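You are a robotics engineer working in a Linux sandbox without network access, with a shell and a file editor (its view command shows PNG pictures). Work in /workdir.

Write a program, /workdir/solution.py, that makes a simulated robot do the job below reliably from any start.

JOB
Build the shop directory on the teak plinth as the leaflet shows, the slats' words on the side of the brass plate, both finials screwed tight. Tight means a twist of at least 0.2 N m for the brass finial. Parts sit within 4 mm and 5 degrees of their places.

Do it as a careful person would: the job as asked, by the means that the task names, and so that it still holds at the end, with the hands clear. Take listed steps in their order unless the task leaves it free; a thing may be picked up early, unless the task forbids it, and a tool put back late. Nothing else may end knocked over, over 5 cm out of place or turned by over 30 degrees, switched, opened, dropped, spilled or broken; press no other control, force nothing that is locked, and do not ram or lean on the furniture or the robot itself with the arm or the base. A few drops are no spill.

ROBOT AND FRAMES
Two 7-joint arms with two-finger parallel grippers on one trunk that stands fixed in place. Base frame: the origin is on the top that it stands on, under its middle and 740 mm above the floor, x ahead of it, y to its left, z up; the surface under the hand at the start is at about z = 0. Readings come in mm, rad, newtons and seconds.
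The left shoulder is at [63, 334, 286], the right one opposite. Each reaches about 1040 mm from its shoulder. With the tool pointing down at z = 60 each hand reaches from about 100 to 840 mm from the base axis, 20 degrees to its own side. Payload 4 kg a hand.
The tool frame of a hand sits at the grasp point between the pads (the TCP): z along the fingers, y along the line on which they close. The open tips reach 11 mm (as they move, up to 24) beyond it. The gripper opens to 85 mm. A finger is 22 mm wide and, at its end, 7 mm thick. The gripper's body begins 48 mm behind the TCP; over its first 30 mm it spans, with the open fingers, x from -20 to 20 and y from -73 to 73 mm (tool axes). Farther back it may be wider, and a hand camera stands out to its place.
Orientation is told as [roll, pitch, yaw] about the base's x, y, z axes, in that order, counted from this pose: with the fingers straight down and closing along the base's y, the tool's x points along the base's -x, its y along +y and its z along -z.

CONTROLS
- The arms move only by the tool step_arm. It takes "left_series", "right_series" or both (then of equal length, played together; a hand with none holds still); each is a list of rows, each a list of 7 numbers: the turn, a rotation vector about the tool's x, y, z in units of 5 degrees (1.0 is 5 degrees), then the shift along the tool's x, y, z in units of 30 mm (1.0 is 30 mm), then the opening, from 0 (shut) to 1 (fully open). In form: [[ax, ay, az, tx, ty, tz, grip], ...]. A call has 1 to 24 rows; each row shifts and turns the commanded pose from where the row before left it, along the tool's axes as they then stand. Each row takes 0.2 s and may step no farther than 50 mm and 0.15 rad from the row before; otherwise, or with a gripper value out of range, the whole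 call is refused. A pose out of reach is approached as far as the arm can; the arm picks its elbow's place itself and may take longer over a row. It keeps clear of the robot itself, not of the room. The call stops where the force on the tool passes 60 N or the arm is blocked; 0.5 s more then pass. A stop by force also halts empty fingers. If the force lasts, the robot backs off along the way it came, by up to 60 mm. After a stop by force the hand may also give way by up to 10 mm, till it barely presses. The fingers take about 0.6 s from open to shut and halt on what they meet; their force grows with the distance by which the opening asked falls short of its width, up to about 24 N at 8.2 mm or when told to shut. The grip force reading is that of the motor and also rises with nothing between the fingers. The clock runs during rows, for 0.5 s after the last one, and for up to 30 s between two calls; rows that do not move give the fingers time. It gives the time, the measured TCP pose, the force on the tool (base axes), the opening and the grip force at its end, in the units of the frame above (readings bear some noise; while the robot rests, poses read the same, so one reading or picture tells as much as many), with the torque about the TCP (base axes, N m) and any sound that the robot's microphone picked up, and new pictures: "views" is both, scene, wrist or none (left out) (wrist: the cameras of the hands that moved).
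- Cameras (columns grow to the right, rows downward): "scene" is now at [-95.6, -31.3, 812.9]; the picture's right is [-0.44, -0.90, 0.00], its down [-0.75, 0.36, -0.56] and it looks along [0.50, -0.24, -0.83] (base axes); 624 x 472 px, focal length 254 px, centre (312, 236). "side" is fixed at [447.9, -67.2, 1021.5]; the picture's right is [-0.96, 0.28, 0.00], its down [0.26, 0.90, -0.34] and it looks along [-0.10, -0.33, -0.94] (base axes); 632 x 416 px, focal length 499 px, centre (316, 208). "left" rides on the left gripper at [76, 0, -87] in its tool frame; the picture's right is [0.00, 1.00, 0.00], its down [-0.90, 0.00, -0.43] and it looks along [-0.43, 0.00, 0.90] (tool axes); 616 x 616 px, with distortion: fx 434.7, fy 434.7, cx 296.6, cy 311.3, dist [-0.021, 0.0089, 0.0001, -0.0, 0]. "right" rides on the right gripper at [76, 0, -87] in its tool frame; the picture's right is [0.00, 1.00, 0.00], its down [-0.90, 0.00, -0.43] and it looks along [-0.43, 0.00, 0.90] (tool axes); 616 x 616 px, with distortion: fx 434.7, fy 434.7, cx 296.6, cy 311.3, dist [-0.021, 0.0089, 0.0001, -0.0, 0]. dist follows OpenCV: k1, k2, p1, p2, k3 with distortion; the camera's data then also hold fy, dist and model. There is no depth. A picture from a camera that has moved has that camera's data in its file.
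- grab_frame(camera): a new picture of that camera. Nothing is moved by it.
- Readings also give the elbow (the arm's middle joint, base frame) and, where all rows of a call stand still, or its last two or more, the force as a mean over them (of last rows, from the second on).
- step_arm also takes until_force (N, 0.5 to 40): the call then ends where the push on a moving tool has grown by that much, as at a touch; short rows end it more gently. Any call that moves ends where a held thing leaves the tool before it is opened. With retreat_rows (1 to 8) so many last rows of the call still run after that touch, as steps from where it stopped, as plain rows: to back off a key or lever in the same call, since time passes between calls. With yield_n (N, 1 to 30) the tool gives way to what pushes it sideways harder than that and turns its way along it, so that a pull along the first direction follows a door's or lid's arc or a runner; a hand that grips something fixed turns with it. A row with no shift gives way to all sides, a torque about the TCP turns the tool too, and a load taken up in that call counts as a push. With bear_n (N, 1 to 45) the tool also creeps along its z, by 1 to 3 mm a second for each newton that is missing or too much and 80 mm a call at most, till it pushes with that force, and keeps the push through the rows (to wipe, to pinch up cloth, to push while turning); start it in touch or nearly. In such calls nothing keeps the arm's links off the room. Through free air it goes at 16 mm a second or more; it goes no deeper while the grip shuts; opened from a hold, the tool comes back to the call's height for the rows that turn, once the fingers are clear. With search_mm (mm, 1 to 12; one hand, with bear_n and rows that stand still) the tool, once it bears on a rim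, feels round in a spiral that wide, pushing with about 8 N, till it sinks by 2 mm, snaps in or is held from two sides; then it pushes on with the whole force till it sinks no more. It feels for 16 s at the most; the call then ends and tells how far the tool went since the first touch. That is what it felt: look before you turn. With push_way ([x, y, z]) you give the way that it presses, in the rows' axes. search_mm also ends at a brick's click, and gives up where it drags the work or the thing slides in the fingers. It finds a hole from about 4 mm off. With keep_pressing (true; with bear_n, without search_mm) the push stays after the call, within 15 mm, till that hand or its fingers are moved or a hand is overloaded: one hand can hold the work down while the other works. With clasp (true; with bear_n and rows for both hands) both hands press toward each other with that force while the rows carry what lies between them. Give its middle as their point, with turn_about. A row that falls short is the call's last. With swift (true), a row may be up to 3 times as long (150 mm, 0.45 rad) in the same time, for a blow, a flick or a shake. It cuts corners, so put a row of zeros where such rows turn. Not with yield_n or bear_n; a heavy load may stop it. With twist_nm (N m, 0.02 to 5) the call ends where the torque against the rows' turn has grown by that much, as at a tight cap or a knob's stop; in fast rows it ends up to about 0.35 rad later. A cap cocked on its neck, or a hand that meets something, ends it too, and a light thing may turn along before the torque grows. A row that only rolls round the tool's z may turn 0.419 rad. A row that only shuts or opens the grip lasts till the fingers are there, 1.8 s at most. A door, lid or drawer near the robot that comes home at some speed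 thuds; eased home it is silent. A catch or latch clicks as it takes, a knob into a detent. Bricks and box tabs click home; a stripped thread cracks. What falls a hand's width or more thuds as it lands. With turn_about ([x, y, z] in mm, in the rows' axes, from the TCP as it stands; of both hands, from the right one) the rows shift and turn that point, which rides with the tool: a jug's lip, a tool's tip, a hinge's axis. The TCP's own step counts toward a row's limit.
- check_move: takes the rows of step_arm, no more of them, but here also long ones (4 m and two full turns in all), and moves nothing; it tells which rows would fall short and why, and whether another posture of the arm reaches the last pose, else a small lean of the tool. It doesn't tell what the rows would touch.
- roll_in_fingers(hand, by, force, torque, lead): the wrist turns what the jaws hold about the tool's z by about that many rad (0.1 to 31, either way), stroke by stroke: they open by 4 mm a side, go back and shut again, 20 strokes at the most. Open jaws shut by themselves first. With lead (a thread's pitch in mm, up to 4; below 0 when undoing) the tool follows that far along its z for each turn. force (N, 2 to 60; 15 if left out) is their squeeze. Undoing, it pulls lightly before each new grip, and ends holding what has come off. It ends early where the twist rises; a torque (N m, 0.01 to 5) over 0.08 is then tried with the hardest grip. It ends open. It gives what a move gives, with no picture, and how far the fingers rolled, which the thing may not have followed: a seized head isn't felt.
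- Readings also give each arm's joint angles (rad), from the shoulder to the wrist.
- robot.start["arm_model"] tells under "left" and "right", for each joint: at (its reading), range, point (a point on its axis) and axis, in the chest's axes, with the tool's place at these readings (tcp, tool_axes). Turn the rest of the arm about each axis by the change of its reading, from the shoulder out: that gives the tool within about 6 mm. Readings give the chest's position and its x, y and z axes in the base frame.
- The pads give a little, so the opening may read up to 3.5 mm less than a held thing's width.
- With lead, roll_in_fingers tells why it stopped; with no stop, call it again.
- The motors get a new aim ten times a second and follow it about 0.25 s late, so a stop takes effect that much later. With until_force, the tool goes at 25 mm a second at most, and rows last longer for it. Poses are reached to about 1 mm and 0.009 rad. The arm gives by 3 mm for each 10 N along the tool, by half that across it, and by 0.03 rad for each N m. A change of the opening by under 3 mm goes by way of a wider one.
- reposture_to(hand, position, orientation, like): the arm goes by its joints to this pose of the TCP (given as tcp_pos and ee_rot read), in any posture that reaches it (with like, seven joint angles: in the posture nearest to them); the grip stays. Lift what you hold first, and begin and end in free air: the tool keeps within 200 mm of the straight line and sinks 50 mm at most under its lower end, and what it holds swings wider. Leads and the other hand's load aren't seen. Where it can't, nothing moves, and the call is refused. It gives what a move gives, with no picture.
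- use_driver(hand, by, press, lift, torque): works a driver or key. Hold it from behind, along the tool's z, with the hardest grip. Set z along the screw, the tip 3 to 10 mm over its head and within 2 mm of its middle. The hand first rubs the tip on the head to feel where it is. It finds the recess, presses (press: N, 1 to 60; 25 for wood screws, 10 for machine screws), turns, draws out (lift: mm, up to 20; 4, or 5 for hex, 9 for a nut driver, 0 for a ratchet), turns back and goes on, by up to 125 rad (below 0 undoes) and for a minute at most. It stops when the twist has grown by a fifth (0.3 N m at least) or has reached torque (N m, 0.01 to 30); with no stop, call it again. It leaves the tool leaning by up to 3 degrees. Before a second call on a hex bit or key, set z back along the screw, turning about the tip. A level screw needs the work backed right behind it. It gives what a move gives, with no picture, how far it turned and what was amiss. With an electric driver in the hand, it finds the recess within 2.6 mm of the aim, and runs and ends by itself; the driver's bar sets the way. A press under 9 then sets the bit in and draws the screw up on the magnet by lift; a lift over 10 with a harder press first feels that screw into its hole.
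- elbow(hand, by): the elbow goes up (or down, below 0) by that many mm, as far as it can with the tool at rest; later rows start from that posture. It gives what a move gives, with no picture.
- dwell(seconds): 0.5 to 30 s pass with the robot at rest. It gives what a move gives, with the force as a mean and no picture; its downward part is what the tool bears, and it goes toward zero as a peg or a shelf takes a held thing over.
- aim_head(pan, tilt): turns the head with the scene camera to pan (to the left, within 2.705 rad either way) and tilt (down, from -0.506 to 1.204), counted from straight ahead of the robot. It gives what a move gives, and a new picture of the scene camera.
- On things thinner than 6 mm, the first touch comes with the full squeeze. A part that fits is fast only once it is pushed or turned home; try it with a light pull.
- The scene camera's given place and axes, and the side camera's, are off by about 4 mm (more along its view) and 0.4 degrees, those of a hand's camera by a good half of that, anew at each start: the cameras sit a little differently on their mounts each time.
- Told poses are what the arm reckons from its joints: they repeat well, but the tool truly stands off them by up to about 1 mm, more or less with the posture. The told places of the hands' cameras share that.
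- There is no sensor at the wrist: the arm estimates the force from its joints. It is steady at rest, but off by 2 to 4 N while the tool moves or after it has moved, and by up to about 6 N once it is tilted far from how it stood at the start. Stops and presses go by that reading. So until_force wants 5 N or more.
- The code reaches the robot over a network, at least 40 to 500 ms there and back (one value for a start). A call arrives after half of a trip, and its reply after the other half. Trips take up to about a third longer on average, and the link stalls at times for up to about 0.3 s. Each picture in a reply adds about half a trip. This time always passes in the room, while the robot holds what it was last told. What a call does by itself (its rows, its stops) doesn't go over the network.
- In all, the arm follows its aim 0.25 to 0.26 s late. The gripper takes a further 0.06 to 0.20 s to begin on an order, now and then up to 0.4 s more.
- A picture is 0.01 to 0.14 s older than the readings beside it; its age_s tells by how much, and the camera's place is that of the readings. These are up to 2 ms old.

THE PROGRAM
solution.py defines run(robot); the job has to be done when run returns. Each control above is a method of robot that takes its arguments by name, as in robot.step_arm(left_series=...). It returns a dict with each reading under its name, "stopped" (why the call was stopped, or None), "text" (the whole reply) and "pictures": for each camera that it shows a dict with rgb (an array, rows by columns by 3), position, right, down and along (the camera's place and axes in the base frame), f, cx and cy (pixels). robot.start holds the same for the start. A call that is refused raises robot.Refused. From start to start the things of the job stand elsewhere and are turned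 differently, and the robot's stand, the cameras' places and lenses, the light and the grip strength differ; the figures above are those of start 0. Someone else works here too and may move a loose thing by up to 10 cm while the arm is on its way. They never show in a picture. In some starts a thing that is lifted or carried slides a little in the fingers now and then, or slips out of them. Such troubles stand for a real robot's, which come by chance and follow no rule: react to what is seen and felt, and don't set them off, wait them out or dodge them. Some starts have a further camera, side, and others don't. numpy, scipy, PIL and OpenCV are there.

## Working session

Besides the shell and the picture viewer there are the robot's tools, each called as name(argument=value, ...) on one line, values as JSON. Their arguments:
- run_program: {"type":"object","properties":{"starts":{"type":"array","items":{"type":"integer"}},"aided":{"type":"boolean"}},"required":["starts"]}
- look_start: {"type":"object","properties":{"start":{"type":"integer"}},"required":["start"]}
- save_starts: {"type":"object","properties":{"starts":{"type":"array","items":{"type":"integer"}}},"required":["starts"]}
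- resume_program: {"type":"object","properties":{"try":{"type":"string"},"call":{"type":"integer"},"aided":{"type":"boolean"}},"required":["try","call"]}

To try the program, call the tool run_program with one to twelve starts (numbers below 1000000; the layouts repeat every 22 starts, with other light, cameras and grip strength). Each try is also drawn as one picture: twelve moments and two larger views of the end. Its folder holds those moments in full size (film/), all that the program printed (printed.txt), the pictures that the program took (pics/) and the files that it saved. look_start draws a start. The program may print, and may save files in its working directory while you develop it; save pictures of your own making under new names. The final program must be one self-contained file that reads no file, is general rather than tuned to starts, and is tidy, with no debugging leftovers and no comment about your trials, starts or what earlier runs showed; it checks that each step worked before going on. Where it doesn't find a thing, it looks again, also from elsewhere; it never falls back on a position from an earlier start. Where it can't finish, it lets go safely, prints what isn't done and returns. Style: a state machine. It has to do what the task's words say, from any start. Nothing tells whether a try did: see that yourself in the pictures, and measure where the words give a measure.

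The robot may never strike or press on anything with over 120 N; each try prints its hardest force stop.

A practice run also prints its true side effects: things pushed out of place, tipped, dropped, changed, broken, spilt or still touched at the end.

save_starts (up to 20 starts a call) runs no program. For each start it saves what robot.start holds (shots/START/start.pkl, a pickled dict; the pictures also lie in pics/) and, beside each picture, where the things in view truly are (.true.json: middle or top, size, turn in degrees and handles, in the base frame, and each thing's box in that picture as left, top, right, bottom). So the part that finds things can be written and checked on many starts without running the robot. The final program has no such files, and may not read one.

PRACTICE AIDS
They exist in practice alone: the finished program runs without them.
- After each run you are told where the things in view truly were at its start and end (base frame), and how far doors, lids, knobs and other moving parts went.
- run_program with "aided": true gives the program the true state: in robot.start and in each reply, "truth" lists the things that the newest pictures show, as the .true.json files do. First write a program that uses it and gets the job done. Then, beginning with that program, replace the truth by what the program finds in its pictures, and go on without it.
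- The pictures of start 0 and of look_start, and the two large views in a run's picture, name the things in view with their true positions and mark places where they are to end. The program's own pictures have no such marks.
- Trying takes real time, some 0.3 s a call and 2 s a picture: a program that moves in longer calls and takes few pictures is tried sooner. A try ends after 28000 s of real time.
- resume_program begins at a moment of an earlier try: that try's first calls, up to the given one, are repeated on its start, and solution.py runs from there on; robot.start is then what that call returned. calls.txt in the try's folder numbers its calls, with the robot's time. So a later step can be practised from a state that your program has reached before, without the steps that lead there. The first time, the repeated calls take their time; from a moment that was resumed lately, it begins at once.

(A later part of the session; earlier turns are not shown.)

```bash
cd /workdir && cat src/a_geom.py src/g_arm.py src/f_room.py
```

```text
import contextlib
import copy
import enum
import functools
import itertools
import math

import cv2
import numpy as np
from scipy.ndimage import maximum_filter1d
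from scipy.spatial.transform import Rotation

# ---------------------------------------------------------------- geometry

UP = np.array([0.0, 0.0, 1.0])
TOOL_DOWN = np.diag([-1.0, 1.0, -1.0])


def vec(*values):
    return np.array(values, float)


def norm(v):
    return float(np.linalg.norm(v))


def unit(v):
    return np.asarray(v, float) / norm(v)


def wrap(angle, period=2 * math.pi):
    return (angle + period / 2) % period - period / 2


def heading(v):
    return math.atan2(v[1], v[0])


def direction(yaw):
    return vec(math.cos(yaw), math.sin(yaw), 0)


def at_height(point, z):
    return vec(point[0], point[1], z)


def angle_between(a, b):
    return math.acos(max(-1.0, min(1.0, float(np.dot(a, b)) / (norm(a) * norm(b)))))


def turn(rotvec):
    return cv2.Rodrigues(np.array(rotvec, float))[0]


def turn_onto(a, b):
    """The smallest turn that lays the direction a along b."""
    axis = np.cross(a, b)
    if norm(axis) < 1e-6:
        axis = np.cross(a, np.roll(a, 1) * [1, 2, 3])
    return turn(unit(axis) * angle_between(a, b))


def rotvec_of(matrix):
    return Rotation.from_matrix(matrix).as_rotvec()


class Pose:
    """A rigid frame: origin p in mm and axes R as columns."""

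    def __init__(self, p=(0, 0, 0), R=None):
        self.p = np.array(p, float)
        self.R = np.eye(3) if R is None else np.array(R, float)

    @staticmethod
    def upright(p, yaw):
        return Pose(p, turn(UP * yaw))

    def __matmul__(self, other):
        if isinstance(other, Pose):
            return Pose(self.p + self.R @ other.p, self.R @ other.R)
        return np.asarray(other, float) @ self.R.T + self.p

    def inverse(self):
        return Pose(-self.R.T @ self.p, self.R.T)

    def shifted(self, by):
        return Pose(self.p + by, self.R)

    def nudged(self, step):
        """Moved by a shift (mm) and a rotation vector, both along its own axes."""
        return self @ Pose(step[:3], turn(step[3:]))

    def turned(self, rotvec, about):
        """Turned by a rotation vector about a point, both in the parent frame."""
        R = turn(rotvec)
        return Pose(about + R @ (self.p - about), R @ self.R)

    def toward(self, other, share):
        return Pose(self.p + share * (other.p - self.p), turn(share * rotvec_of(other.R @ self.R.T)) @ self.R)

    def backed(self, by):
        """Drawn back along its own z."""
        return self.shifted(-by * self.R[:, 2])

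    def angle_to(self, other):
        return math.acos(max(-1.0, min(1.0, (np.sum(self.R * other.R) - 1) / 2)))

    @property
    def top(self):
        """The one of its six axis directions that points most nearly up."""
        axis = np.abs(self.R[2]).argmax()
        return np.eye(3)[axis] * np.sign(self.R[2, axis])

    @property
    def tilt(self):
        return angle_between(self.R @ self.top, UP)

    def levelled(self):
        return Pose(self.p, turn_onto(self.R @ self.top, UP) @ self.R)

    @property
    def yaw(self):
        return heading(self.R[:, 0])

    @property
    def lean(self):
        """For a tool: how far its fingers point from straight down."""
        return angle_between(self.R[:, 2], -UP)


def tool_down(p, side, lean=0.0):
    """A tool pose with the fingers down and the camera toward the heading side.

    A positive lean swings the wrist away from the camera, which then looks more steeply down.
    """
    return Pose(p, turn(UP * (side + math.pi)) @ TOOL_DOWN @ turn([0, lean, 0]))



# ---------------------------------------------------------------- the arms

UPPER_ARM, FOREARM, TOOL_LENGTH = 420.8, 314.4, 309.5
CRUISE_GAP, PILLAR_RADIUS = 28.0, 50.0


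class Trouble(Exception):
    """A step did not go as it should."""


def waypoints(poses, stride, twist):
    """The poses of the rows that lead through the given ones, easing in and out and slowing at corners."""
    marks, knots = [0.0], [poses[0]]
    for before, here, after in zip(poses, poses[1:], [*poses[2:], poses[-1]]):
        come, go = here.p - before.p, after.p - here.p
        corner = angle_between(come, go) if min(norm(come), norm(go)) > 0.5 else 0.0
        marks.append(marks[-1] + max(norm(come) / stride, before.angle_to(here) / twist) + 1e-6)
        marks.append(marks[-1] + corner * (corner > 0.5) + 1e-6)
        knots += [here, here]
    count = math.ceil(marks[-1])
    speeds = np.ones(count) if count < 3 else vec(0.33, 0.67, *np.ones(count - 2), 0.67, 0.33)
    places = np.interp(np.cumsum(speeds) / speeds.sum() * marks[-1], marks, range(len(marks)))
    return [knots[int(place)].toward(knots[math.ceil(place)], place % 1) for place in places]


class Arm:
    """One arm: where it is, where it was last told to be (aim), and what it holds."""

    def __init__(self, robot, side):
        self.robot, self.side = robot, side
        self.shoulder = np.array(robot.start["arm_model"][side]["point"][1]) + robot.start["chest position"]
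        self.mount = self.table_hue = None
        self.grip = 1.0
        self.load = self.held = self.held_opening = None
        self.read(robot.start)
        self.aim = self.pose

    def read(self, reply):
        def value(name):
            return np.array(reply[f"{self.side}_{name}"], float)

        self.pose = Pose(value("tcp_pos"), Rotation.from_euler("xyz", value("ee_rot")).as_matrix() @ TOOL_DOWN)
        self.opening, self.joints = float(value("grip_width")), value("joint angles")
        if self.load:
            self.load.pose = self.pose @ self.held
            if self.opening < 0.4 * self.held_opening or "left the tool" in (reply["stopped"] or ""):
                lost, self.load, self.aim = self.load, None, self.pose
                lost.pose = Pose(at_height(lost.pose.p, 15), lost.pose.R)
                raise Trouble(f"the {lost.name} slipped out of the fingers")
        return reply["stopped"]

    def wrist(self, pose):
        return pose.backed(TOOL_LENGTH).p

    def bearing(self, pose):
        return heading(self.wrist(pose) - self.shoulder)

    def roll(self, pose):
        """The wrist's roll at a pose: 0 with the camera turned away from the shoulder."""
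        return wrap(heading(pose.R[:, 1]) + math.pi / 2 - self.bearing(pose))

    def reaches(self, pose, spare=0.0):
        """Whether the joints allow a pose with the elbow up; spare (0 to 1) asks for some room to spare."""
        x, y, z = self.wrist(pose) - self.shoulder
        span = math.hypot(x, y, z)
        if not 250 + 15 * spare < span < 731 - 20 * spare or math.hypot(x, y) < 90:
            return False
        drop = math.acos((span ** 2 + FOREARM ** 2 - UPPER_ARM ** 2) / (2 * span * FOREARM)) - math.asin(z / span)
        forearm = math.cos(drop) * direction(math.atan2(y, x)) - math.sin(drop) * UP
        return angle_between(forearm, pose.R[:, 2]) < 2.0 and abs(self.roll(pose)) < 2.85 - 0.25 * spare

    def posture(self):
        """The joint angles for the present pose with the elbow straight over the line from shoulder to wrist."""
        x, y, z = self.wrist(self.pose) - self.shoulder
        bend = math.acos(min(1, (x * x + y * y + z * z - UPPER_ARM ** 2 - FOREARM ** 2) / (2 * UPPER_ARM * FOREARM)))
        pitch = math.atan2(math.hypot(x, y), z) - heading(UPPER_ARM * direction(0) + FOREARM * direction(bend))
        forearm = turn(UP * math.atan2(y, x)) @ turn([0, pitch + bend, 0])
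        a, b, c = Rotation.from_matrix(forearm.T @ self.pose.R @ HALF_TURN).as_euler("ZYZ")
        signs = np.resize([1 if self.side == "left" else -1, 1], 7)
        return min((wrap(signs * [-math.atan2(y, x), pitch, 0, bend, *wrist])
                    for wrist in ((a, b, c), (a + math.pi, -b, c + math.pi))), key=lambda q: norm(q - self.joints))

    def straighten(self):
        """Brings the elbow back over the arm, from where it wanders as the wrist rolls."""
        drift = self.posture() - self.joints
        if abs(drift[2]) > 0.25:
            like = self.joints + drift * min(1, 0.6 / abs(drift).max())
            with contextlib.suppress(self.robot.Refused):
                self.read(self.robot.reposture_to(
                    hand=self.side, position=self.aim.p.tolist(), like=like.tolist(),
                    orientation=Rotation.from_matrix(self.aim.R @ TOOL_DOWN).as_euler("xyz").tolist()))

    def leeway(self, pose):
        """How far the hand stays from the trunk and from the other arm's base."""
        points = pose @ hand_points(85)
        pillars = [foot for foot in FEET if norm((foot - self.shoulder)[:2]) > 100]
        return min(np.linalg.norm((points - foot)[:, :2], axis=1).min() for foot in pillars) - PILLAR_RADIUS

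    def swing(self, start, goal, count):
        """Poses on a way round the shoulder, with the hand turning the way that its last joint allows."""
        yaw = wrap(self.bearing(goal) - self.bearing(start)) + self.roll(goal) - self.roll(start)
        rest = rotvec_of(turn(-UP * yaw) @ goal.R @ start.R.T)
        first, last = self.wrist(start) - self.shoulder, self.wrist(goal) - self.shoulder
        sweep = wrap(heading(last) - heading(first))
        poses = []
        for t in np.linspace(0, 1, count):
            radius = (1 - t) * norm(first[:2]) + t * norm(last[:2])
            tool = Pose(self.shoulder + radius * direction(heading(first) + t * sweep),
                        turn(UP * yaw * t) @ turn(t * rest) @ start.R).backed(-TOOL_LENGTH)
            poses.append(Pose(at_height(tool.p, (1 - t) * start.p[2] + t * goal.p[2]), tool.R))
        return poses

    def route(self, goal, relief):
        """A way to the goal that rises once, just enough to clear all things, or None."""
        points = hand_points(round(self.opening))
        if self.load:
            points = np.vstack([points, self.held @ self.load.bulk])
        poses = self.swing(self.aim, goal, 41)
        lifts = maximum_filter1d([max(0.0, CRUISE_GAP - relief.gap(pose @ points, 17.5)) for pose in poses], 3)
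        needs = lifts + [pose.p[2] for pose in poses]
        levels = np.minimum(np.maximum.accumulate(needs), np.maximum.accumulate(needs[::-1])[::-1])
        poses = [Pose(at_height(pose.p, z), pose.R) for pose, z in zip(poses, levels)]
        return [self.aim, *poses, goal] if levels.max() < 560 else None

    def rows(self, poses):
        steps = [a.inverse() @ b for a, b in zip([self.aim, *poses], poses)]
        return [[*map(float, rotvec_of(step.R) / math.radians(5)), *map(float, step.p / 30), self.grip]
                for step in steps]

    def allows(self, poses):
        """Whether the arm can go through the poses, by its own judgement."""
        try:
            reply = self.robot.check_move(**{f"{self.side}_series": self.rows(poses)})
        except self.robot.Refused:
            return False
        return "would fall short" not in reply["text"]

    def allows_tour(self, *stations):
        """The same for swings from station to station, each a list of poses that it goes straight through."""
        poses = [self.aim]
        for station in stations:
            poses += self.swing(poses[-1], station[0], 5)[1:] + station[1:]
        return self.allows(poses[1:])

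    def follow(self, poses, settle=0, **options):
        """Goes through the poses, rests for settle rows, and returns why it was stopped, or None."""
        rows = self.rows(poses) + [[0.0] * 6 + [self.grip]] * settle
        for first in range(0, len(rows), 24):
            stopped = self.read(self.robot.step_arm(**{f"{self.side}_series": rows[first:first + 24]}, **options))
            if stopped:
                self.aim = self.pose
                return stopped
        self.aim = poses[-1] if poses else self.aim
        return None

    def push(self, goal, force=None, stride=4.0):
        """A slow straight move that may end in touch with something. Returns how far it fell short along the way."""
        start = self.aim
        self.follow(waypoints([start, goal], stride, 0.03), 1, **({"until_force": force} if force else {}))
        return float((goal.p - self.pose.p) @ unit(goal.p - start.p))

    def move(self, *poses, stride=25.0, **options):
        """A move through free air."""
        stopped = self.follow(waypoints([self.aim, *poses], stride, 0.12), 1, **options)
        miss = self.aim.inverse() @ self.pose
        self.aim = self.aim.toward(self.pose, 1.0 if norm(miss.p) > 1.5 else 0.3)
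        if stopped or norm(miss.p) > 12 or miss.angle_to(Pose()) > 0.1:
            raise Trouble(f"the {self.side} arm did not get where it should ({stopped or 'it fell short'})")

    def set_opening(self, width):
        grip = float(np.clip(width / FULL_OPENING, 0, 1))
        if grip != self.grip or abs(width - self.opening) > 3:
            self.grip = grip
            self.follow([], 1)

    def close_on(self, part, grasp):
        """Shuts the fingers and checks that they hold something as wide as the part."""
        self.set_opening(0)
        if not max(1.5, part.width(grasp) - 4.5) < self.opening < part.width(grasp) + 3:
            self.set_opening(self.opening + 14)
            raise Trouble(f"the fingers did not get hold of the {part.name}")
        self.load, self.held, self.held_opening = part, grasp.inverse(), self.opening

    def let_go(self, spare=14.0):
        self.load = None
        self.set_opening(self.opening + spare)

    def roll_screw(self, torque, lead):
        """Screws on what is between the fingers for some turns. Returns why it ended early, or None."""
        stopped = self.read(self.robot.roll_in_fingers(hand=self.side, by=31, force=15, torque=torque, lead=lead))
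        self.aim, self.grip = self.pose, self.opening / FULL_OPENING
        return stopped

    def carrying(self, pose):
        """The tool's pose that brings the load to a pose."""
        return pose @ self.held.inverse()

    def picture(self):
        return self.robot.grab_frame(camera=self.side)["pictures"][self.side]

    def calibrate(self, pictures):
        """Learns the camera's place and colours from pictures taken over the table with the hand open."""
        self.mount = next(filter(None, map(find_mount, pictures)), None)
        if self.mount is None:
            raise Trouble(f"the {self.side} camera does not show its fingers clearly")
        self.table_hue = find_table_hue(pictures, self.mount)

    def look(self, picture=None):
        return View(picture or self.picture(), self.mount, self.opening, self.table_hue)


# ---------------------------------------------------------------- the map of the table

MAP_CORNER, MAP_SIZE = vec(-450, -1150), vec(1500, 1700)
COARSE, FINE = 10.0, 2.5
UNSEEN, WALL = 290.0, 2000.0
FEET = [vec(0, 0, 0), vec(60, 330, 0), vec(60, -330, 0)]


def cells(points, cell):
    """The row and the column of the map's cell under each point."""
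    index = np.clip(((points[..., :2] - MAP_CORNER) / cell).astype(int), 0, (MAP_SIZE / cell - 1).astype(int))
    return index[..., 1], index[..., 0]


def footprint(points, cell):
    """Which cells of the map lie under the convex hull of the points."""
    mask = np.zeros((MAP_SIZE / cell).astype(int)[::-1], np.uint8)
    return cv2.fillConvexPoly(mask, cv2.convexHull(np.stack(cells(points, cell)[::-1], 1).astype(np.int32)), 1) > 0


def grown(image, margin, cell):
    side = 2 * round(margin / cell) + 1
    return cv2.dilate(image.astype(np.float32), cv2.getStructuringElement(cv2.MORPH_ELLIPSE, (side, side)))


class Relief:
    """The height of what stands at each place."""

    def __init__(self, heights):
        self.layers = {0: heights}

    def at(self, points, margin=0):
        if margin not in self.layers:
            self.layers[margin] = grown(self.layers[0], margin, FINE)
        return self.layers[margin][cells(points, FINE)]

    def gap(self, points, margin):
        """How far the points stay above all that is within a margin of them."""
        return float((points[:, 2] - self.at(points, margin)).min())

    def hand_gap(self, tool, opening):
        """The same for a hand at work, whose fingers may come closer to things than the rest of it."""
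        points = hand_points(round(opening))
        fingers, points = points[:, 2] > -30, tool @ points
        return min(self.gap(points[fingers], 2.5), self.gap(points[~fingers], 12.5) - 5)

    def in_sight(self, point, eye):
        return self.gap(point + np.linspace(0.15, 1, 40)[:, None] * (eye - point), 5) > 0


class Room:
    """The known things, and a bound on the height of all else, from wherever the bare table showed."""

    def __init__(self, things):
        self.things = things
        xs, ys = (np.arange(COARSE / 2, size, COARSE) + corner for size, corner in zip(MAP_SIZE, MAP_CORNER))
        self.grid = np.stack(np.meshgrid(xs, ys, [0]), -1)[:, :, 0]
        self.bound = np.full(self.grid.shape[:2], UNSEEN, np.float32)
        self.feet = np.min([np.linalg.norm(self.grid - foot, axis=2) for foot in FEET], 0) < 75
        self.claims = {}
        self.table = self.air = np.ones_like(self.feet)

    def absorb(self, view):
        bare = (cv2.blur(view.maps["bare"] * view.free, (7, 7)) > 0.75).astype(np.float32)
        for z in np.arange(0, UNSEEN, 12):
            seen = view.sample(bare, view.project(self.grid + UP * z)) > 0.5
            self.bound[seen] = np.minimum(self.bound[seen], z)

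    def outline_table(self):
        """Takes the table to end where its bare top does, and a wall to rise there, except by the right arm."""
        bare = cv2.morphologyEx((self.bound == 0).astype(np.uint8), cv2.MORPH_OPEN, np.ones((3, 3), np.uint8))
        _, labels = cv2.connectedComponents(grown(bare, 30, COARSE).astype(np.uint8))
        top = np.vstack([self.grid[(labels == np.bincount(labels[bare > 0]).argmax()) & (bare > 0)], FEET])
        self.table = footprint(top, COARSE)
        self.air = footprint(np.vstack([top, FEET[1] + circle(80, 0), FEET[2] + circle(490, 0, count=24)]), COARSE)

    def explain(self, thing):
        """Lets the thing's own shape stand for whatever hid the table around it."""
        self.claims[thing.name] = grown(footprint(thing.pose @ thing.bulk, COARSE), 30, COARSE) > 0

    def vacate(self, thing):
        """Notes that the thing has been taken from its place."""
        self.bound[self.claims.pop(thing.name, [])] = 0

    def relief(self, without=()):
        hidden = self.table & ~np.any([grown(self.feet, 60, COARSE) > 0, *self.claims.values()], 0)
        coarse = np.where(self.air, self.bound * hidden, WALL).astype(np.float32)
        heights = cv2.resize(coarse, None, fx=COARSE / FINE, fy=COARSE / FINE, interpolation=cv2.INTER_NEAREST)
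        for thing in self.things:
            if thing.pose is not None and thing not in without:
                points = thing.pose @ thing.bulk
                under = footprint(points, FINE)
                heights[under] = np.maximum(heights[under], points[:, 2].max())
        return Relief(heights)

    def could_rest(self, relief, places, floor):
        """Where a thing could have its middle when its underside is at that height."""
        open_top = self.table & ~self.feet & (grown(self.bound == 0, 70, COARSE) > 0)
        return open_top[cells(places, COARSE)] & (relief.at(places, 5) >= floor - 3)

    def taken(self, thing, pose):
        """Whether another thing of the same colour is known to be there."""
        return any(other is not thing and other.pose is not None and other.colour == thing.colour
                   and other.contains(pose.p) for other in self.things)

    def open_spots(self, relief):
        """Places on the free table, each with its distance from the nearest thing or edge."""
        free = self.table & ~self.feet & (relief.at(self.grid, 5) == 0)
        space = cv2.distanceTransform(free.astype(np.uint8), cv2.DIST_L2, 5)[::3, ::3] * COARSE
        return list(zip(self.grid[::3, ::3][space >= 30], space[space >= 30]))
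```

run_program(starts=[0,1,2,4,9,28,30,32,37,38,40,43], aided=true)

```text
start 0: the program ran to its end; ended at 504 s after 307 calls; force stops 0; side effects: none; picture: runs/021_start0/film.png
truly, at the start (base frame, mm): teak plinth middle [333.0, -377.0, 20.0], turned -39.0 degrees; top rail middle [400.0, -630.0, 7.0], turned -25.0 degrees; grooved post middle [605.0, -411.0, 112.0], turned -43.0 degrees; grooved post middle [664.0, -465.0, 112.0], turned -43.0 degrees; name slat middle [112.0, -148.0, 21.0], turned -43.0 degrees; name slat middle [55.0, -210.0, 21.0], turned -43.0 degrees; name slat middle [198.0, -56.0, 21.0], turned -43.0 degrees; name slat middle [141.0, -117.0, 21.0], turned -43.0 degrees; name slat middle [83.0, -179.0, 21.0], turned -43.0 degrees; name slat middle [169.0, -87.0, 21.0], turned -43.0 degrees; brass finial middle [483.0, -588.0, 12.0], turned -13.0 degrees; brass finial middle [639.0, -593.0, 12.0], turned -47.0 degrees; directory leaflet middle [648.0, -187.0, 133.0], turned -43.0 degrees; post holder middle [634.0, -438.0, 16.0], turned -43.0 degrees
truly, at the end (base frame, mm): teak plinth middle [333.0, -377.0, 20.0], turned -39.0 degrees; top rail middle [400.0, -630.0, 7.0], turned -25.0 degrees; grooved post middle [273.0, -326.0, 115.0], turned -39.0 degrees; grooved post middle [395.0, -427.0, 115.0], turned 141.0 degrees; name slat middle [98.0, -163.0, 16.0], turned -43.0 degrees; name slat middle [55.0, -210.0, 21.0], turned -43.0 degrees; name slat middle [197.0, -56.0, 21.0], turned -43.0 degrees; name slat middle [140.0, -118.0, 21.0], turned -43.0 degrees; name slat middle [83.0, -179.0, 21.0], turned -43.0 degrees; name slat middle [169.0, -87.0, 21.0], turned -43.0 degrees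; brass finial middle [483.0, -588.0, 12.0], turned -13.0 degrees; brass finial middle [639.0, -593.0, 12.0], turned -47.0 degrees; reflective tape roll middle [269.0, 241.0, 13.0], turned -45.0 degrees
157 Trouble: the blue slat slipped out of the fingers.
159 Trouble: the left arm did not get where it should (stopped in row 2 (left hand): the held thing left the tool; the commanded pose is now the measured one).
178 Trouble: no hand can get at the blue slat.
200 Trouble: no hand can get at the blue slat.
221 Trouble: no hand can get at the blue slat.
243 Trouble: no hand can get at the blue slat.
264 Trouble: no hand can get at the blue slat.
286 Trouble: no hand can get at the blue slat.
307 Trouble: no hand can get at the blue slat.
307 Not done: blue slat, yellow slat, green slat, white slat, red slat, black slat, top rail, first finial, second finial.

start 1: the program ran to its end; ended at 2134 s after 1146 calls; force stops 0; side effects: dr finial was dropped, not set down; picture: runs/021_start1/film.png
truly, at the start (base frame, mm): teak plinth middle [134.0, -537.0, 20.0], turned -80.0 degrees; top rail middle [3.0, -676.0, 7.0], turned -86.0 degrees; grooved post middle [232.0, -792.0, 112.0], turned -63.0 degrees; grooved post middle [268.0, -864.0, 112.0], turned -63.0 degrees; name slat middle [36.0, -180.0, 21.0], turned -104.0 degrees; name slat middle [-46.0, -160.0, 21.0], turned -104.0 degrees; name slat middle [158.0, -210.0, 21.0], turned -104.0 degrees; name slat middle [77.0, -190.0, 21.0], turned -104.0 degrees; name slat middle [-5.0, -170.0, 21.0], turned -104.0 degrees; name slat middle [117.0, -200.0, 21.0], turned -104.0 degrees; brass finial middle [115.0, -727.0, 12.0], turned -124.0 degrees; brass finial middle [93.0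, -818.0, 12.0], turned -101.0 degrees; directory leaflet middle [378.0, -506.0, 133.0], turned -84.0 degrees; reflective tape roll middle [510.0, -20.0, 13.0], turned -90.0 degrees
truly, at the end (base frame, mm): teak plinth middle [134.0, -537.0, 20.0], turned -80.0 degrees; top rail middle [135.0, -537.0, 203.0], turned -80.0 degrees; grooved post middle [121.0, -460.0, 115.0], turned -81.0 degrees; grooved post middle [148.0, -615.0, 115.0], turned 100.0 degrees; name slat middle [135.0, -538.0, 52.0], turned -80.0 degrees; name slat middle [134.0, -537.0, 78.0], turned -80.0 degrees; name slat middle [134.0, -537.0, 104.0], turned -80.0 degrees; name slat middle [134.0, -537.0, 130.0], turned -80.0 degrees; name slat middle [134.0, -537.0, 156.0], turned -80.0 degrees; name slat middle [134.0, -537.0, 182.0], turned -80.0 degrees; brass finial middle [121.0, -457.0, 222.0], turned -102.0 degrees; brass finial middle [275.0, -624.0, 12.0], turned 139.0 degrees; directory leaflet middle [381.0, -505.0, 133.0], turned -83.0 degrees; touch-up tin middle [145.0, 170.0, 8.0], turned -90.0 degrees; fixings packet middle [35.0, 170.0, 8.0], turned -82.0 degrees; post holder middle [250.0, -828.0, 16.0], turned -63.0 degrees
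truly, parts that move: mailer right inner wall turns from 90 (shut) to 0 (open) degrees: 0 at the start, 0 to 0 on the way, 0 at the end
119 Trouble: the first post does not go into its socket.
830 Trouble: the second finial did not screw on (the grip shut on nothing).
959 Trouble: the second finial did not screw on (the grip shut on nothing).
1050 Trouble: the second finial did not screw on (the grip shut on nothing).
1072 Trouble: no hand can get at the second finial.
1087 Trouble: no hand can get at the second finial.
1101 Trouble: no hand can get at the second finial.
1115 Trouble: no hand can get at the second finial.
1129 Trouble: no hand can get at the second finial.
1143 Trouble: no hand can get at the second finial.
1146 Not done: second finial.

start 2: the program ran to its end; ended at 1389 s after 1047 calls; force stops 0; side effects: none; picture: runs/021_start2/film.png
truly, at the start (base frame, mm): teak plinth middle [321.0, -377.0, 20.0], turned -26.0 degrees; top rail middle [458.0, -694.0, 7.0], turned -28.0 degrees; grooved post middle [643.0, -520.0, 112.0], turned -45.0 degrees; grooved post middle [700.0, -577.0, 112.0], turned -45.0 degrees; name slat middle [135.0, -92.0, 21.0], turned -50.0 degrees; name slat middle [71.0, -146.0, 21.0], turned -50.0 degrees; name slat middle [232.0, -10.0, 21.0], turned -50.0 degrees; name slat middle [167.0, -65.0, 21.0], turned -50.0 degrees; name slat middle [103.0, -119.0, 21.0], turned -50.0 degrees; name slat middle [200.0, -37.0, 21.0], turned -50.0 degrees; brass finial middle [503.0, -531.0, 12.0], turned -78.0 degrees; brass finial middle [541.0, -463.0, 12.0], turned -19.0 degrees; directory leaflet middle [595.0, -248.0, 133.0], turned -44.0 degrees; post holder middle [672.0, -549.0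, 16.0], turned -45.0 degrees; slat holder middle [151.0, -78.0, 9.0], turned -50.0 degrees
truly, at the end (base frame, mm): teak plinth middle [321.0, -377.0, 20.0], turned -26.0 degrees; top rail middle [457.0, -697.0, 7.0], turned -29.0 degrees; grooved post middle [250.0, -342.0, 115.0], turned -26.0 degrees; grooved post middle [322.0, -537.0, 106.0], turned -112.0 degrees; name slat middle [135.0, -92.0, 21.0], turned -50.0 degrees; name slat middle [71.0, -146.0, 21.0], turned -50.0 degrees; name slat middle [232.0, -10.0, 21.0], turned -50.0 degrees; name slat middle [167.0, -65.0, 21.0], turned -50.0 degrees; name slat middle [103.0, -119.0, 21.0], turned -50.0 degrees; name slat middle [200.0, -37.0, 21.0], turned -50.0 degrees; brass finial middle [503.0, -531.0, 12.0], turned -78.0 degrees; brass finial middle [541.0, -463.0, 12.0], turned -19.0 degrees; reflective tape roll middle [269.0, 241.0, 13.0], turned -45.0 degrees
175 Trouble: the second post does not go into its socket.
308 Trouble: the second post does not go into its socket.
360 Trouble: the second post does not sit in the fingers as it should.
459 Trouble: the second post does not go into its socket.
561 Trouble: the second post does not go into its socket.
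696 Trouble: the second post does not sit in the fingers as it should.
831 Trouble: the second post does not go into its socket.
939 Trouble: the second post does not sit in the fingers as it should.
1038 Trouble: the second post does not go into its socket.
1047 Not done: second post, blue slat, yellow slat, green slat, white slat, red slat, black slat, top rail, first finial, second finial.

start 4: the program ran to its end; ended at 1496 s after 742 calls; force stops 0; side effects: none; picture: runs/021_start4/film.png
truly, at the start (base frame, mm): teak plinth middle [370.0, -356.0, 20.0], turned -28.0 degrees; top rail middle [325.0, -618.0, 7.0], turned -42.0 degrees; grooved post middle [602.0, -539.0, 112.0], turned -27.0 degrees; grooved post middle [673.0, -576.0, 112.0], turned -27.0 degrees; name slat middle [154.0, -131.0, 21.0], turned -81.0 degrees; name slat middle [71.0, -145.0, 21.0], turned -81.0 degrees; name slat middle [278.0, -110.0, 21.0], turned -81.0 degrees; name slat middle [196.0, -124.0, 21.0], turned -81.0 degrees; name slat middle [113.0, -138.0, 21.0], turned -81.0 degrees; name slat middle [237.0, -117.0, 21.0], turned -81.0 degrees; brass finial middle [505.0, -500.0, 12.0], turned -54.0 degrees; brass finial middle [470.0, -543.0, 12.0], turned -17.0 degrees; directory leaflet middle [628.0, -174.0, 133.0], turned -47.0 degrees; post holder middle [637.0, -557.0, 16.0], turned -27.0 degrees
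truly, at the end (base frame, mm): teak plinth middle [370.0, -356.0, 20.0], turned -28.0 degrees; top rail middle [371.0, -356.0, 203.0], turned -28.0 degrees; grooved post middle [301.0, -319.0, 115.0], turned -28.0 degrees; grooved post middle [440.0, -392.0, 115.0], turned 151.0 degrees; name slat middle [370.0, -356.0, 52.0], turned -28.0 degrees; name slat middle [370.0, -355.0, 78.0], turned -28.0 degrees; name slat middle [370.0, -356.0, 104.0], turned -28.0 degrees; name slat middle [370.0, -355.0, 130.0], turned -28.0 degrees; name slat middle [370.0, -355.0, 156.0], turned -28.0 degrees; name slat middle [370.0, -355.0, 182.0], turned -28.0 degrees; brass finial middle [298.0, -317.0, 222.0], turned -51.0 degrees; brass finial middle [442.0, -394.0, 222.0], turned -11.0 degrees; reflective tape roll middle [233.0, 276.0, 13.0], turned -45.0 degrees
742 The directory is built.

start 9: the program ran to its end; ended at 863 s after 722 calls; force stops 0; side effects: none; picture: runs/021_start9/film.png
truly, at the start (base frame, mm): teak plinth middle [315.0, -363.0, 20.0], turned -16.0 degrees; top rail middle [509.0, -632.0, 7.0], turned -32.0 degrees; grooved post middle [604.0, -456.0, 112.0], turned -73.0 degrees; grooved post middle [628.0, -532.0, 112.0], turned -73.0 degrees; name slat middle [163.0, -67.0, 21.0], turned -39.0 degrees; name slat middle [110.0, -132.0, 21.0], turned -39.0 degrees; name slat middle [243.0, 30.0, 21.0], turned -39.0 degrees; name slat middle [190.0, -35.0, 21.0], turned -39.0 degrees; name slat middle [137.0, -100.0, 21.0], turned -39.0 degrees; name slat middle [217.0, -2.0, 21.0], turned -39.0 degrees; brass finial middle [363.0, -567.0, 12.0], turned -39.0 degrees; brass finial middle [600.0, -616.0,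 12.0], turned -38.0 degrees; directory leaflet middle [498.0, -162.0, 133.0], turned -40.0 degrees; post holder middle [616.0, -494.0, 16.0], turned -73.0 degrees
truly, at the end (base frame, mm): teak plinth middle [315.0, -363.0, 20.0], turned -16.0 degrees; top rail middle [509.0, -632.0, 7.0], turned -32.0 degrees; grooved post middle [239.0, -341.0, 115.0], turned -16.0 degrees; grooved post middle [391.0, -385.0, 115.0], turned 164.0 degrees; name slat middle [316.0, -363.0, 52.0], turned -16.0 degrees; name slat middle [-86.0, -155.0, 13.0], turned 158.0 degrees; name slat middle [242.0, 29.0, 21.0], turned -40.0 degrees; name slat middle [189.0, -36.0, 21.0], turned -39.0 degrees; name slat middle [136.0, -101.0, 21.0], turned -39.0 degrees; name slat middle [216.0, -4.0, 21.0], turned -39.0 degrees; brass finial middle [363.0, -567.0, 12.0], turned -39.0 degrees; brass finial middle [600.0, -616.0, 12.0], turned -38.0 degrees; slat holder middle [176.0, -53.0, 9.0], turned -40.0 degrees; fixings packet middle [-202.0, 39.0, 8.0], turned -37.0 degrees; touch-up tin middle [-124.0, 117.0, 8.0], turned -45.0 degrees; mailer right inner wall middle [-282.0, 147.0, 2.0], turned to 0.0 degrees (shut 90.0, open 0.0)
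truly, parts that move: mailer right inner wall turns from 90 (shut) to 0 (open) degrees: 0 at the start, 0 to 0 on the way, 0 at the end
157 Trouble: the second post does not go into its socket.
258 Trouble: the second post does not go into its socket.
547 Trouble: the left arm finds no way to [178. 170. 400.].
562 Trouble: the left arm finds no way to [178. 170. 400.].
582 Trouble: the left arm finds no way to [178. 170. 400.].
602 Trouble: the left arm finds no way to [178. 170. 400.].
622 Trouble: the left arm finds no way to [178. 170. 400.].
642 Trouble: the left arm finds no way to [178. 170. 400.].
662 Trouble: the left arm finds no way to [178. 170. 400.].
682 Trouble: the left arm finds no way to [178. 170. 400.].
702 Trouble: the left arm finds no way to [178. 170. 400.].
722 Trouble while leaving: the left arm finds no way to [178. 170. 400.].
722 Not done: yellow slat, green slat, white slat, red slat, black slat, top rail, first finial, second finial.

start 28: the program ran to its end; ended at 1270 s after 740 calls; force stops 0; side effects: none; picture: runs/021_start28/film.png
truly, at the start (base frame, mm): teak plinth middle [290.0, -365.0, 20.0], turned -57.0 degrees; top rail middle [472.0, -636.0, 7.0], turned -48.0 degrees; grooved post middle [495.0, -435.0, 112.0], turned -29.0 degrees; grooved post middle [565.0, -474.0, 112.0], turned -29.0 degrees; name slat middle [123.0, -131.0, 21.0], turned -54.0 degrees; name slat middle [56.0, -181.0, 21.0], turned -54.0 degrees; name slat middle [225.0, -56.0, 21.0], turned -54.0 degrees; name slat middle [157.0, -106.0, 21.0], turned -54.0 degrees; name slat middle [90.0, -156.0, 21.0], turned -54.0 degrees; name slat middle [191.0, -81.0, 21.0], turned -54.0 degrees; brass finial middle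 [445.0, -539.0, 12.0], turned -47.0 degrees; brass finial middle [332.0, -602.0, 12.0], turned -21.0 degrees; directory leaflet middle [529.0, -192.0, 133.0], turned -42.0 degrees; post holder middle [530.0, -454.0, 16.0], turned -29.0 degrees
truly, at the end (base frame, mm): teak plinth middle [290.0, -365.0, 20.0], turned -57.0 degrees; top rail middle [472.0, -636.0, 7.0], turned -48.0 degrees; grooved post middle [247.0, -298.0, 115.0], turned -57.0 degrees; grooved post middle [333.0, -431.0, 115.0], turned 123.0 degrees; name slat middle [291.0, -365.0, 52.0], turned -57.0 degrees; name slat middle [290.0, -364.0, 78.0], turned -57.0 degrees; name slat middle [290.0, -364.0, 104.0], turned -57.0 degrees; name slat middle [158.0, -106.0, 21.0], turned -54.0 degrees; name slat middle [90.0, -156.0, 21.0], turned -54.0 degrees; name slat middle [191.0, -81.0, 21.0], turned -54.0 degrees; brass finial middle [445.0, -539.0, 12.0], turned -47.0 degrees; brass finial middle [332.0, -602.0, 12.0], turned -21.0 degrees; reflective tape roll middle [233.0, 276.0, 13.0], turned -45.0 degrees; post holder middle [530.0, -454.0, 16.0], turned -29.0 degrees
441 Trouble: the right arm did not get where it should (it fell short).
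476 Trouble: the right arm did not get where it should (it fell short).
514 Trouble: the right arm did not get where it should (it fell short).
549 Trouble: the right arm did not get where it should (it fell short).
587 Trouble: the right arm did not get where it should (it fell short).
624 Trouble: the right arm did not get where it should (it fell short).
660 Trouble: the right arm did not get where it should (it fell short).
697 Trouble: the right arm did not get where it should (it fell short).
735 Trouble: the right arm did not get where it should (it fell short).
740 Not done: white slat, red slat, black slat, top rail, first finial, second finial.

start 30: the program ran to its end; ended at 2172 s after 1147 calls; force stops 0; side effects: none; picture: runs/021_start30/film.png
truly, at the start (base frame, mm): teak plinth middle [354.0, -377.0, 20.0], turned -38.0 degrees; top rail middle [413.0, -608.0, 7.0], turned -34.0 degrees; grooved post middle [595.0, -533.0, 112.0], turned -62.0 degrees; grooved post middle [633.0, -603.0, 112.0], turned -62.0 degrees; name slat middle [147.0, -94.0, 21.0], turned -39.0 degrees; name slat middle [94.0, -159.0, 21.0], turned -39.0 degrees; name slat middle [227.0, 4.0, 21.0], turned -39.0 degrees; name slat middle [174.0, -61.0, 21.0], turned -39.0 degrees; name slat middle [121.0, -126.0, 21.0], turned -39.0 degrees; name slat middle [200.0, -29.0, 21.0], turned -39.0 degrees; brass finial middle [469.0, -527.0, 12.0], turned -26.0 degrees; brass finial middle [543.0, -630.0, 12.0], turned -65.0 degrees; directory leaflet middle [518.0, -173.0, 133.0], turned -60.0 degrees; post holder middle [614.0, -568.0, 16.0], turned -62.0 degrees
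truly, at the end (base frame, mm): teak plinth middle [354.0, -377.0, 20.0], turned -38.0 degrees; top rail middle [354.0, -377.0, 203.0], turned -38.0 degrees; grooved post middle [292.0, -328.0, 115.0], turned -39.0 degrees; grooved post middle [416.0, -425.0, 115.0], turned 141.0 degrees; name slat middle [354.0, -376.0, 52.0], turned -38.0 degrees; name slat middle [354.0, -377.0, 78.0], turned -38.0 degrees; name slat middle [354.0, -376.0, 104.0], turned -38.0 degrees; name slat middle [354.0, -376.0, 130.0], turned -38.0 degrees; name slat middle [354.0, -376.0, 156.0], turned -38.0 degrees; name slat middle [354.0, -376.0, 182.0], turned -38.0 degrees; brass finial middle [290.0, -326.0, 222.0], turned -9.0 degrees; brass finial middle [418.0, -427.0, 222.0], turned 141.0 degrees; reflective tape roll middle [233.0, 276.0, 13.0], turned -45.0 degrees; post holder middle [614.0, -568.0, 16.0], turned -62.0 degrees
155 Trouble: the second post does not go into its socket.
258 Trouble: the second post does not go into its socket.
342 Trouble: the second post does not sit in the fingers as it should.
439 Trouble: the second post does not go into its socket.
536 Trouble: the second post does not go into its socket.
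865 Trouble: the right arm did not get where it should (it fell short).
1147 The directory is built.

start 32: the program ran to its end; ended at 1837 s after 817 calls; force stops 0; side effects: none; picture: runs/021_start32/film.png
truly, at the start (base frame, mm): teak plinth middle [369.0, -368.0, 20.0], turned -55.0 degrees; top rail middle [430.0, -602.0, 7.0], turned -38.0 degrees; grooved post middle [625.0, -490.0, 112.0], turned -30.0 degrees; grooved post middle [694.0, -530.0, 112.0], turned -30.0 degrees; name slat middle [178.0, -99.0, 21.0], turned -38.0 degrees; name slat middle [126.0, -165.0, 21.0], turned -38.0 degrees; name slat middle [256.0, 1.0, 21.0], turned -38.0 degrees; name slat middle [204.0, -65.0, 21.0], turned -38.0 degrees; name slat middle [152.0, -132.0, 21.0], turned -38.0 degrees; name slat middle [230.0, -32.0, 21.0], turned -38.0 degrees; brass finial middle [526.0, -547.0, 12.0], turned -8.0 degrees; brass finial middle [605.0, -578.0, 12.0], turned -69.0 degrees; directory leaflet middle [557.0, -171.0, 133.0], turned -44.0 degrees; post holder middle [659.0, -510.0, 16.0], turned -30.0 degrees; slat holder middle [191.0, -82.0, 9.0], turned -38.0 degrees
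truly, at the end (base frame, mm): teak plinth middle [369.0, -368.0, 20.0], turned -55.0 degrees; top rail middle [369.0, -367.0, 203.0], turned -55.0 degrees; grooved post middle [324.0, -303.0, 115.0], turned -56.0 degrees; grooved post middle [414.0, -432.0, 115.0], turned 125.0 degrees; name slat middle [369.0, -368.0, 52.0], turned -55.0 degrees; name slat middle [369.0, -368.0, 78.0], turned -55.0 degrees; name slat middle [369.0, -368.0, 104.0], turned -55.0 degrees; name slat middle [369.0, -368.0, 130.0], turned -55.0 degrees; name slat middle [369.0, -368.0, 156.0], turned -55.0 degrees; name slat middle [369.0, -368.0, 182.0], turned -55.0 degrees; brass finial middle [322.0, -301.0, 222.0], turned 7.0 degrees; brass finial middle [415.0, -434.0, 222.0], turned -94.0 degrees; reflective tape roll middle [269.0, 241.0, 13.0], turned -45.0 degrees
599 Trouble: the second finial does not go onto its stud.
656 Trouble: the top rail is no longer where it was.
695 Trouble: the top rail is no longer where it was.
740 Trouble: the top rail is no longer where it was.
817 The directory is built.

start 37: the program ran to its end; ended at 1875 s after 1557 calls; force stops 0; side effects: none; picture: runs/021_start37/film.png
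truly, at the start (base frame, mm): teak plinth middle [327.0, -298.0, 20.0], turned -24.0 degrees; top rail middle [421.0, -631.0, 7.0], turned -74.0 degrees; grooved post middle [624.0, -524.0, 112.0], turned -79.0 degrees; grooved post middle [639.0, -602.0, 112.0], turned -79.0 degrees; name slat middle [111.0, -95.0, 21.0], turned -46.0 degrees; name slat middle [51.0, -154.0, 21.0], turned -46.0 degrees; name slat middle [201.0, -7.0, 21.0], turned -46.0 degrees; name slat middle [141.0, -66.0, 21.0], turned -46.0 degrees; name slat middle [81.0, -125.0, 21.0], turned -46.0 degrees; name slat middle [171.0, -37.0, 21.0], turned -46.0 degrees; brass finial middle [318.0, -492.0, 12.0], turned -15.0 degrees; brass finial middle [487.0, -506.0, 12.0], turned -54.0 degrees; directory leaflet middle [621.0, -201.0, 133.0], turned -48.0 degrees; post holder middle [632.0, -563.0, 16.0], turned -79.0 degrees
truly, at the end (base frame, mm): teak plinth middle [327.0, -298.0, 20.0], turned -24.0 degrees; top rail middle [328.0, -298.0, 203.0], turned -23.0 degrees; grooved post middle [255.0, -266.0, 115.0], turned -24.0 degrees; grooved post middle [400.0, -330.0, 115.0], turned 156.0 degrees; name slat middle [327.0, -298.0, 52.0], turned -24.0 degrees; name slat middle [327.0, -298.0, 78.0], turned -24.0 degrees; name slat middle [327.0, -298.0, 104.0], turned -24.0 degrees; name slat middle [328.0, -298.0, 130.0], turned -24.0 degrees; name slat middle [327.0, -298.0, 156.0], turned -24.0 degrees; name slat middle [327.0, -298.0, 182.0], turned -24.0 degrees; brass finial middle [318.0, -492.0, 12.0], turned -15.0 degrees; brass finial middle [252.0, -265.0, 222.0], turned -51.0 degrees; slat holder middle [126.0, -81.0, 9.0], turned -46.0 degrees; reflective tape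 roll middle [233.0, 276.0, 13.0], turned -45.0 degrees
155 Trouble: the second post does not go into its socket.
747 Trouble: the right arm did not get where it should (stopped in row 18 (right hand): the arm was blocked (upper arm on something outside); the commanded pose is now the measured one).
839 Trouble: the right arm finds no way to [ 364. -639.  380.].
937 Trouble: the right arm finds no way to [ 364. -639.  380.].
1037 Trouble: the right arm finds no way to [ 364. -639.  380.].
1137 Trouble: the right arm finds no way to [ 364. -639.  380.].
1237 Trouble: the right arm finds no way to [ 364. -639.  380.].
1337 Trouble: the right arm finds no way to [ 364. -639.  380.].
1437 Trouble: the right arm finds no way to [ 364. -639.  380.].
1537 Trouble: the right arm finds no way to [ 364. -639.  380.].
1557 Trouble while leaving: the right arm finds no way to [ 364. -639.  380.].
1557 Not done: second finial.

start 38: the program ran to its end; ended at 1326 s after 637 calls; force stops 0; side effects: none; picture: runs/021_start38/film.png
truly, at the start (base frame, mm): teak plinth middle [358.0, -370.0, 20.0], turned -32.0 degrees; top rail middle [354.0, -659.0, 7.0], turned -50.0 degrees; grooved post middle [553.0, -457.0, 112.0], turned -17.0 degrees; grooved post middle [630.0, -480.0, 112.0], turned -17.0 degrees; name slat middle [162.0, -67.0, 21.0], turned -33.0 degrees; name slat middle [115.0, -137.0, 21.0], turned -33.0 degrees; name slat middle [231.0, 38.0, 21.0], turned -33.0 degrees; name slat middle [185.0, -32.0, 21.0], turned -33.0 degrees; name slat middle [139.0, -102.0, 21.0], turned -33.0 degrees; name slat middle [208.0, 3.0, 21.0], turned -33.0 degrees; brass finial middle [491.0, -520.0, 12.0], turned -68.0 degrees; brass finial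 middle [496.0, -606.0, 12.0], turned -59.0 degrees; directory leaflet middle [614.0, -182.0, 133.0], turned -51.0 degrees; post holder middle [592.0, -468.0, 16.0], turned -17.0 degrees
truly, at the end (base frame, mm): teak plinth middle [358.0, -370.0, 20.0], turned -32.0 degrees; top rail middle [359.0, -369.0, 203.0], turned -32.0 degrees; grooved post middle [292.0, -327.0, 115.0], turned -33.0 degrees; grooved post middle [425.0, -411.0, 115.0], turned 147.0 degrees; name slat middle [358.0, -370.0, 52.0], turned -32.0 degrees; name slat middle [358.0, -370.0, 78.0], turned -32.0 degrees; name slat middle [358.0, -369.0, 104.0], turned -32.0 degrees; name slat middle [358.0, -369.0, 130.0], turned -32.0 degrees; name slat middle [358.0, -369.0, 156.0], turned -32.0 degrees; name slat middle [358.0, -369.0, 182.0], turned -32.0 degrees; brass finial middle [289.0, -325.0, 222.0], turned -51.0 degrees; brass finial middle [427.0, -412.0, 222.0], turned -49.0 degrees; reflective tape roll middle [233.0, 276.0, 13.0], turned -45.0 degrees
637 The directory is built.

start 40: the program ran to its end; ended at 1632 s after 635 calls; force stops 0; side effects: none; picture: runs/021_start40/film.png
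truly, at the start (base frame, mm): teak plinth middle [290.0, -339.0, 20.0], turned -46.0 degrees; top rail middle [418.0, -577.0, 7.0], turned -60.0 degrees; grooved post middle [467.0, -436.0, 112.0], turned -31.0 degrees; grooved post middle [536.0, -477.0, 112.0], turned -31.0 degrees; name slat middle [131.0, -142.0, 21.0], turned -35.0 degrees; name slat middle [83.0, -211.0, 21.0], turned -35.0 degrees; name slat middle [203.0, -38.0, 21.0], turned -35.0 degrees; name slat middle [155.0, -107.0, 21.0], turned -35.0 degrees; name slat middle [107.0, -177.0, 21.0], turned -35.0 degrees; name slat middle [179.0, -73.0, 21.0], turned -35.0 degrees; brass finial middle [281.0, -554.0, 12.0], turned -40.0 degrees; brass finial middle [594.0, -577.0, 12.0], turned -22.0 degrees; directory leaflet middle [571.0, -248.0, 133.0], turned -41.0 degrees; post holder middle [502.0, -457.0, 16.0], turned -31.0 degrees
truly, at the end (base frame, mm): teak plinth middle [291.0, -339.0, 20.0], turned -46.0 degrees; top rail middle [291.0, -338.0, 203.0], turned -46.0 degrees; grooved post middle [236.0, -282.0, 115.0], turned -47.0 degrees; grooved post middle [346.0, -395.0, 115.0], turned 134.0 degrees; name slat middle [291.0, -339.0, 52.0], turned -46.0 degrees; name slat middle [291.0, -339.0, 78.0], turned -46.0 degrees; name slat middle [291.0, -339.0, 104.0], turned -46.0 degrees; name slat middle [291.0, -339.0, 130.0], turned -46.0 degrees; name slat middle [291.0, -339.0, 156.0], turned -46.0 degrees; name slat middle [291.0, -339.0, 182.0], turned -46.0 degrees; brass finial middle [234.0, -280.0, 222.0], turned -126.0 degrees; brass finial middle [347.0, -397.0, 222.0], turned -25.0 degrees; reflective tape roll middle [233.0, 276.0, 13.0], turned -45.0 degrees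; post holder middle [501.0, -457.0, 16.0], turned -31.0 degrees
635 The directory is built.

start 43: the program ran to its end; ended at 2980 s after 1447 calls; force stops 0; side effects: none; picture: runs/021_start43/film.png
truly, at the start (base frame, mm): teak plinth middle [326.0, -346.0, 20.0], turned -42.0 degrees; top rail middle [387.0, -637.0, 7.0], turned -48.0 degrees; grooved post middle [529.0, -462.0, 112.0], turned -40.0 degrees; grooved post middle [590.0, -513.0, 112.0], turned -40.0 degrees; name slat middle [127.0, -106.0, 21.0], turned -37.0 degrees; name slat middle [77.0, -174.0, 21.0], turned -37.0 degrees; name slat middle [202.0, -5.0, 21.0], turned -37.0 degrees; name slat middle [152.0, -73.0, 21.0], turned -37.0 degrees; name slat middle [102.0, -140.0, 21.0], turned -37.0 degrees; name slat middle [177.0, -39.0, 21.0], turned -37.0 degrees; brass finial middle [452.0, -552.0, 12.0], turned -44.0 degrees; brass finial middle [510.0, -613.0, 12.0], turned -39.0 degrees; directory leaflet middle [515.0, -175.0, 133.0], turned -43.0 degrees; post holder middle [560.0, -487.0, 16.0], turned -40.0 degrees
truly, at the end (base frame, mm): teak plinth middle [326.0, -346.0, 20.0], turned -42.0 degrees; top rail middle [327.0, -345.0, 203.0], turned -42.0 degrees; grooved post middle [268.0, -292.0, 115.0], turned -43.0 degrees; grooved post middle [385.0, -399.0, 115.0], turned 137.0 degrees; name slat middle [326.0, -346.0, 52.0], turned -42.0 degrees; name slat middle [326.0, -345.0, 78.0], turned -42.0 degrees; name slat middle [326.0, -345.0, 104.0], turned -42.0 degrees; name slat middle [326.0, -345.0, 130.0], turned -42.0 degrees; name slat middle [326.0, -345.0, 156.0], turned -42.0 degrees; name slat middle [326.0, -345.0,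 182.0], turned -42.0 degrees; brass finial middle [266.0, -290.0, 222.0], turned -33.0 degrees; brass finial middle [387.0, -401.0, 222.0], turned -123.0 degrees; reflective tape roll middle [233.0, 276.0, 13.0], turned -45.0 degrees; post holder middle [560.0, -487.0, 16.0], turned -40.0 degrees
170 Trouble: the right arm did not get where it should (it fell short).
299 Trouble: the right arm did not get where it should (it fell short).
480 Trouble: the white slat slipped out of the fingers.
689 Trouble: the black slat slipped out of the fingers.
869 Trouble: the second finial does not go onto its stud.
937 Trouble: the second finial did not screw on (the grip shut on nothing).
1031 Trouble: the second finial does not go onto its stud.
1102 Trouble: the second finial does not go onto its stud.
1173 Trouble: the second finial does not go onto its stud.
1244 Trouble: the second finial does not go onto its stud.
1366 Trouble: the second finial does not go onto its stud.
1447 The directory is built.
```

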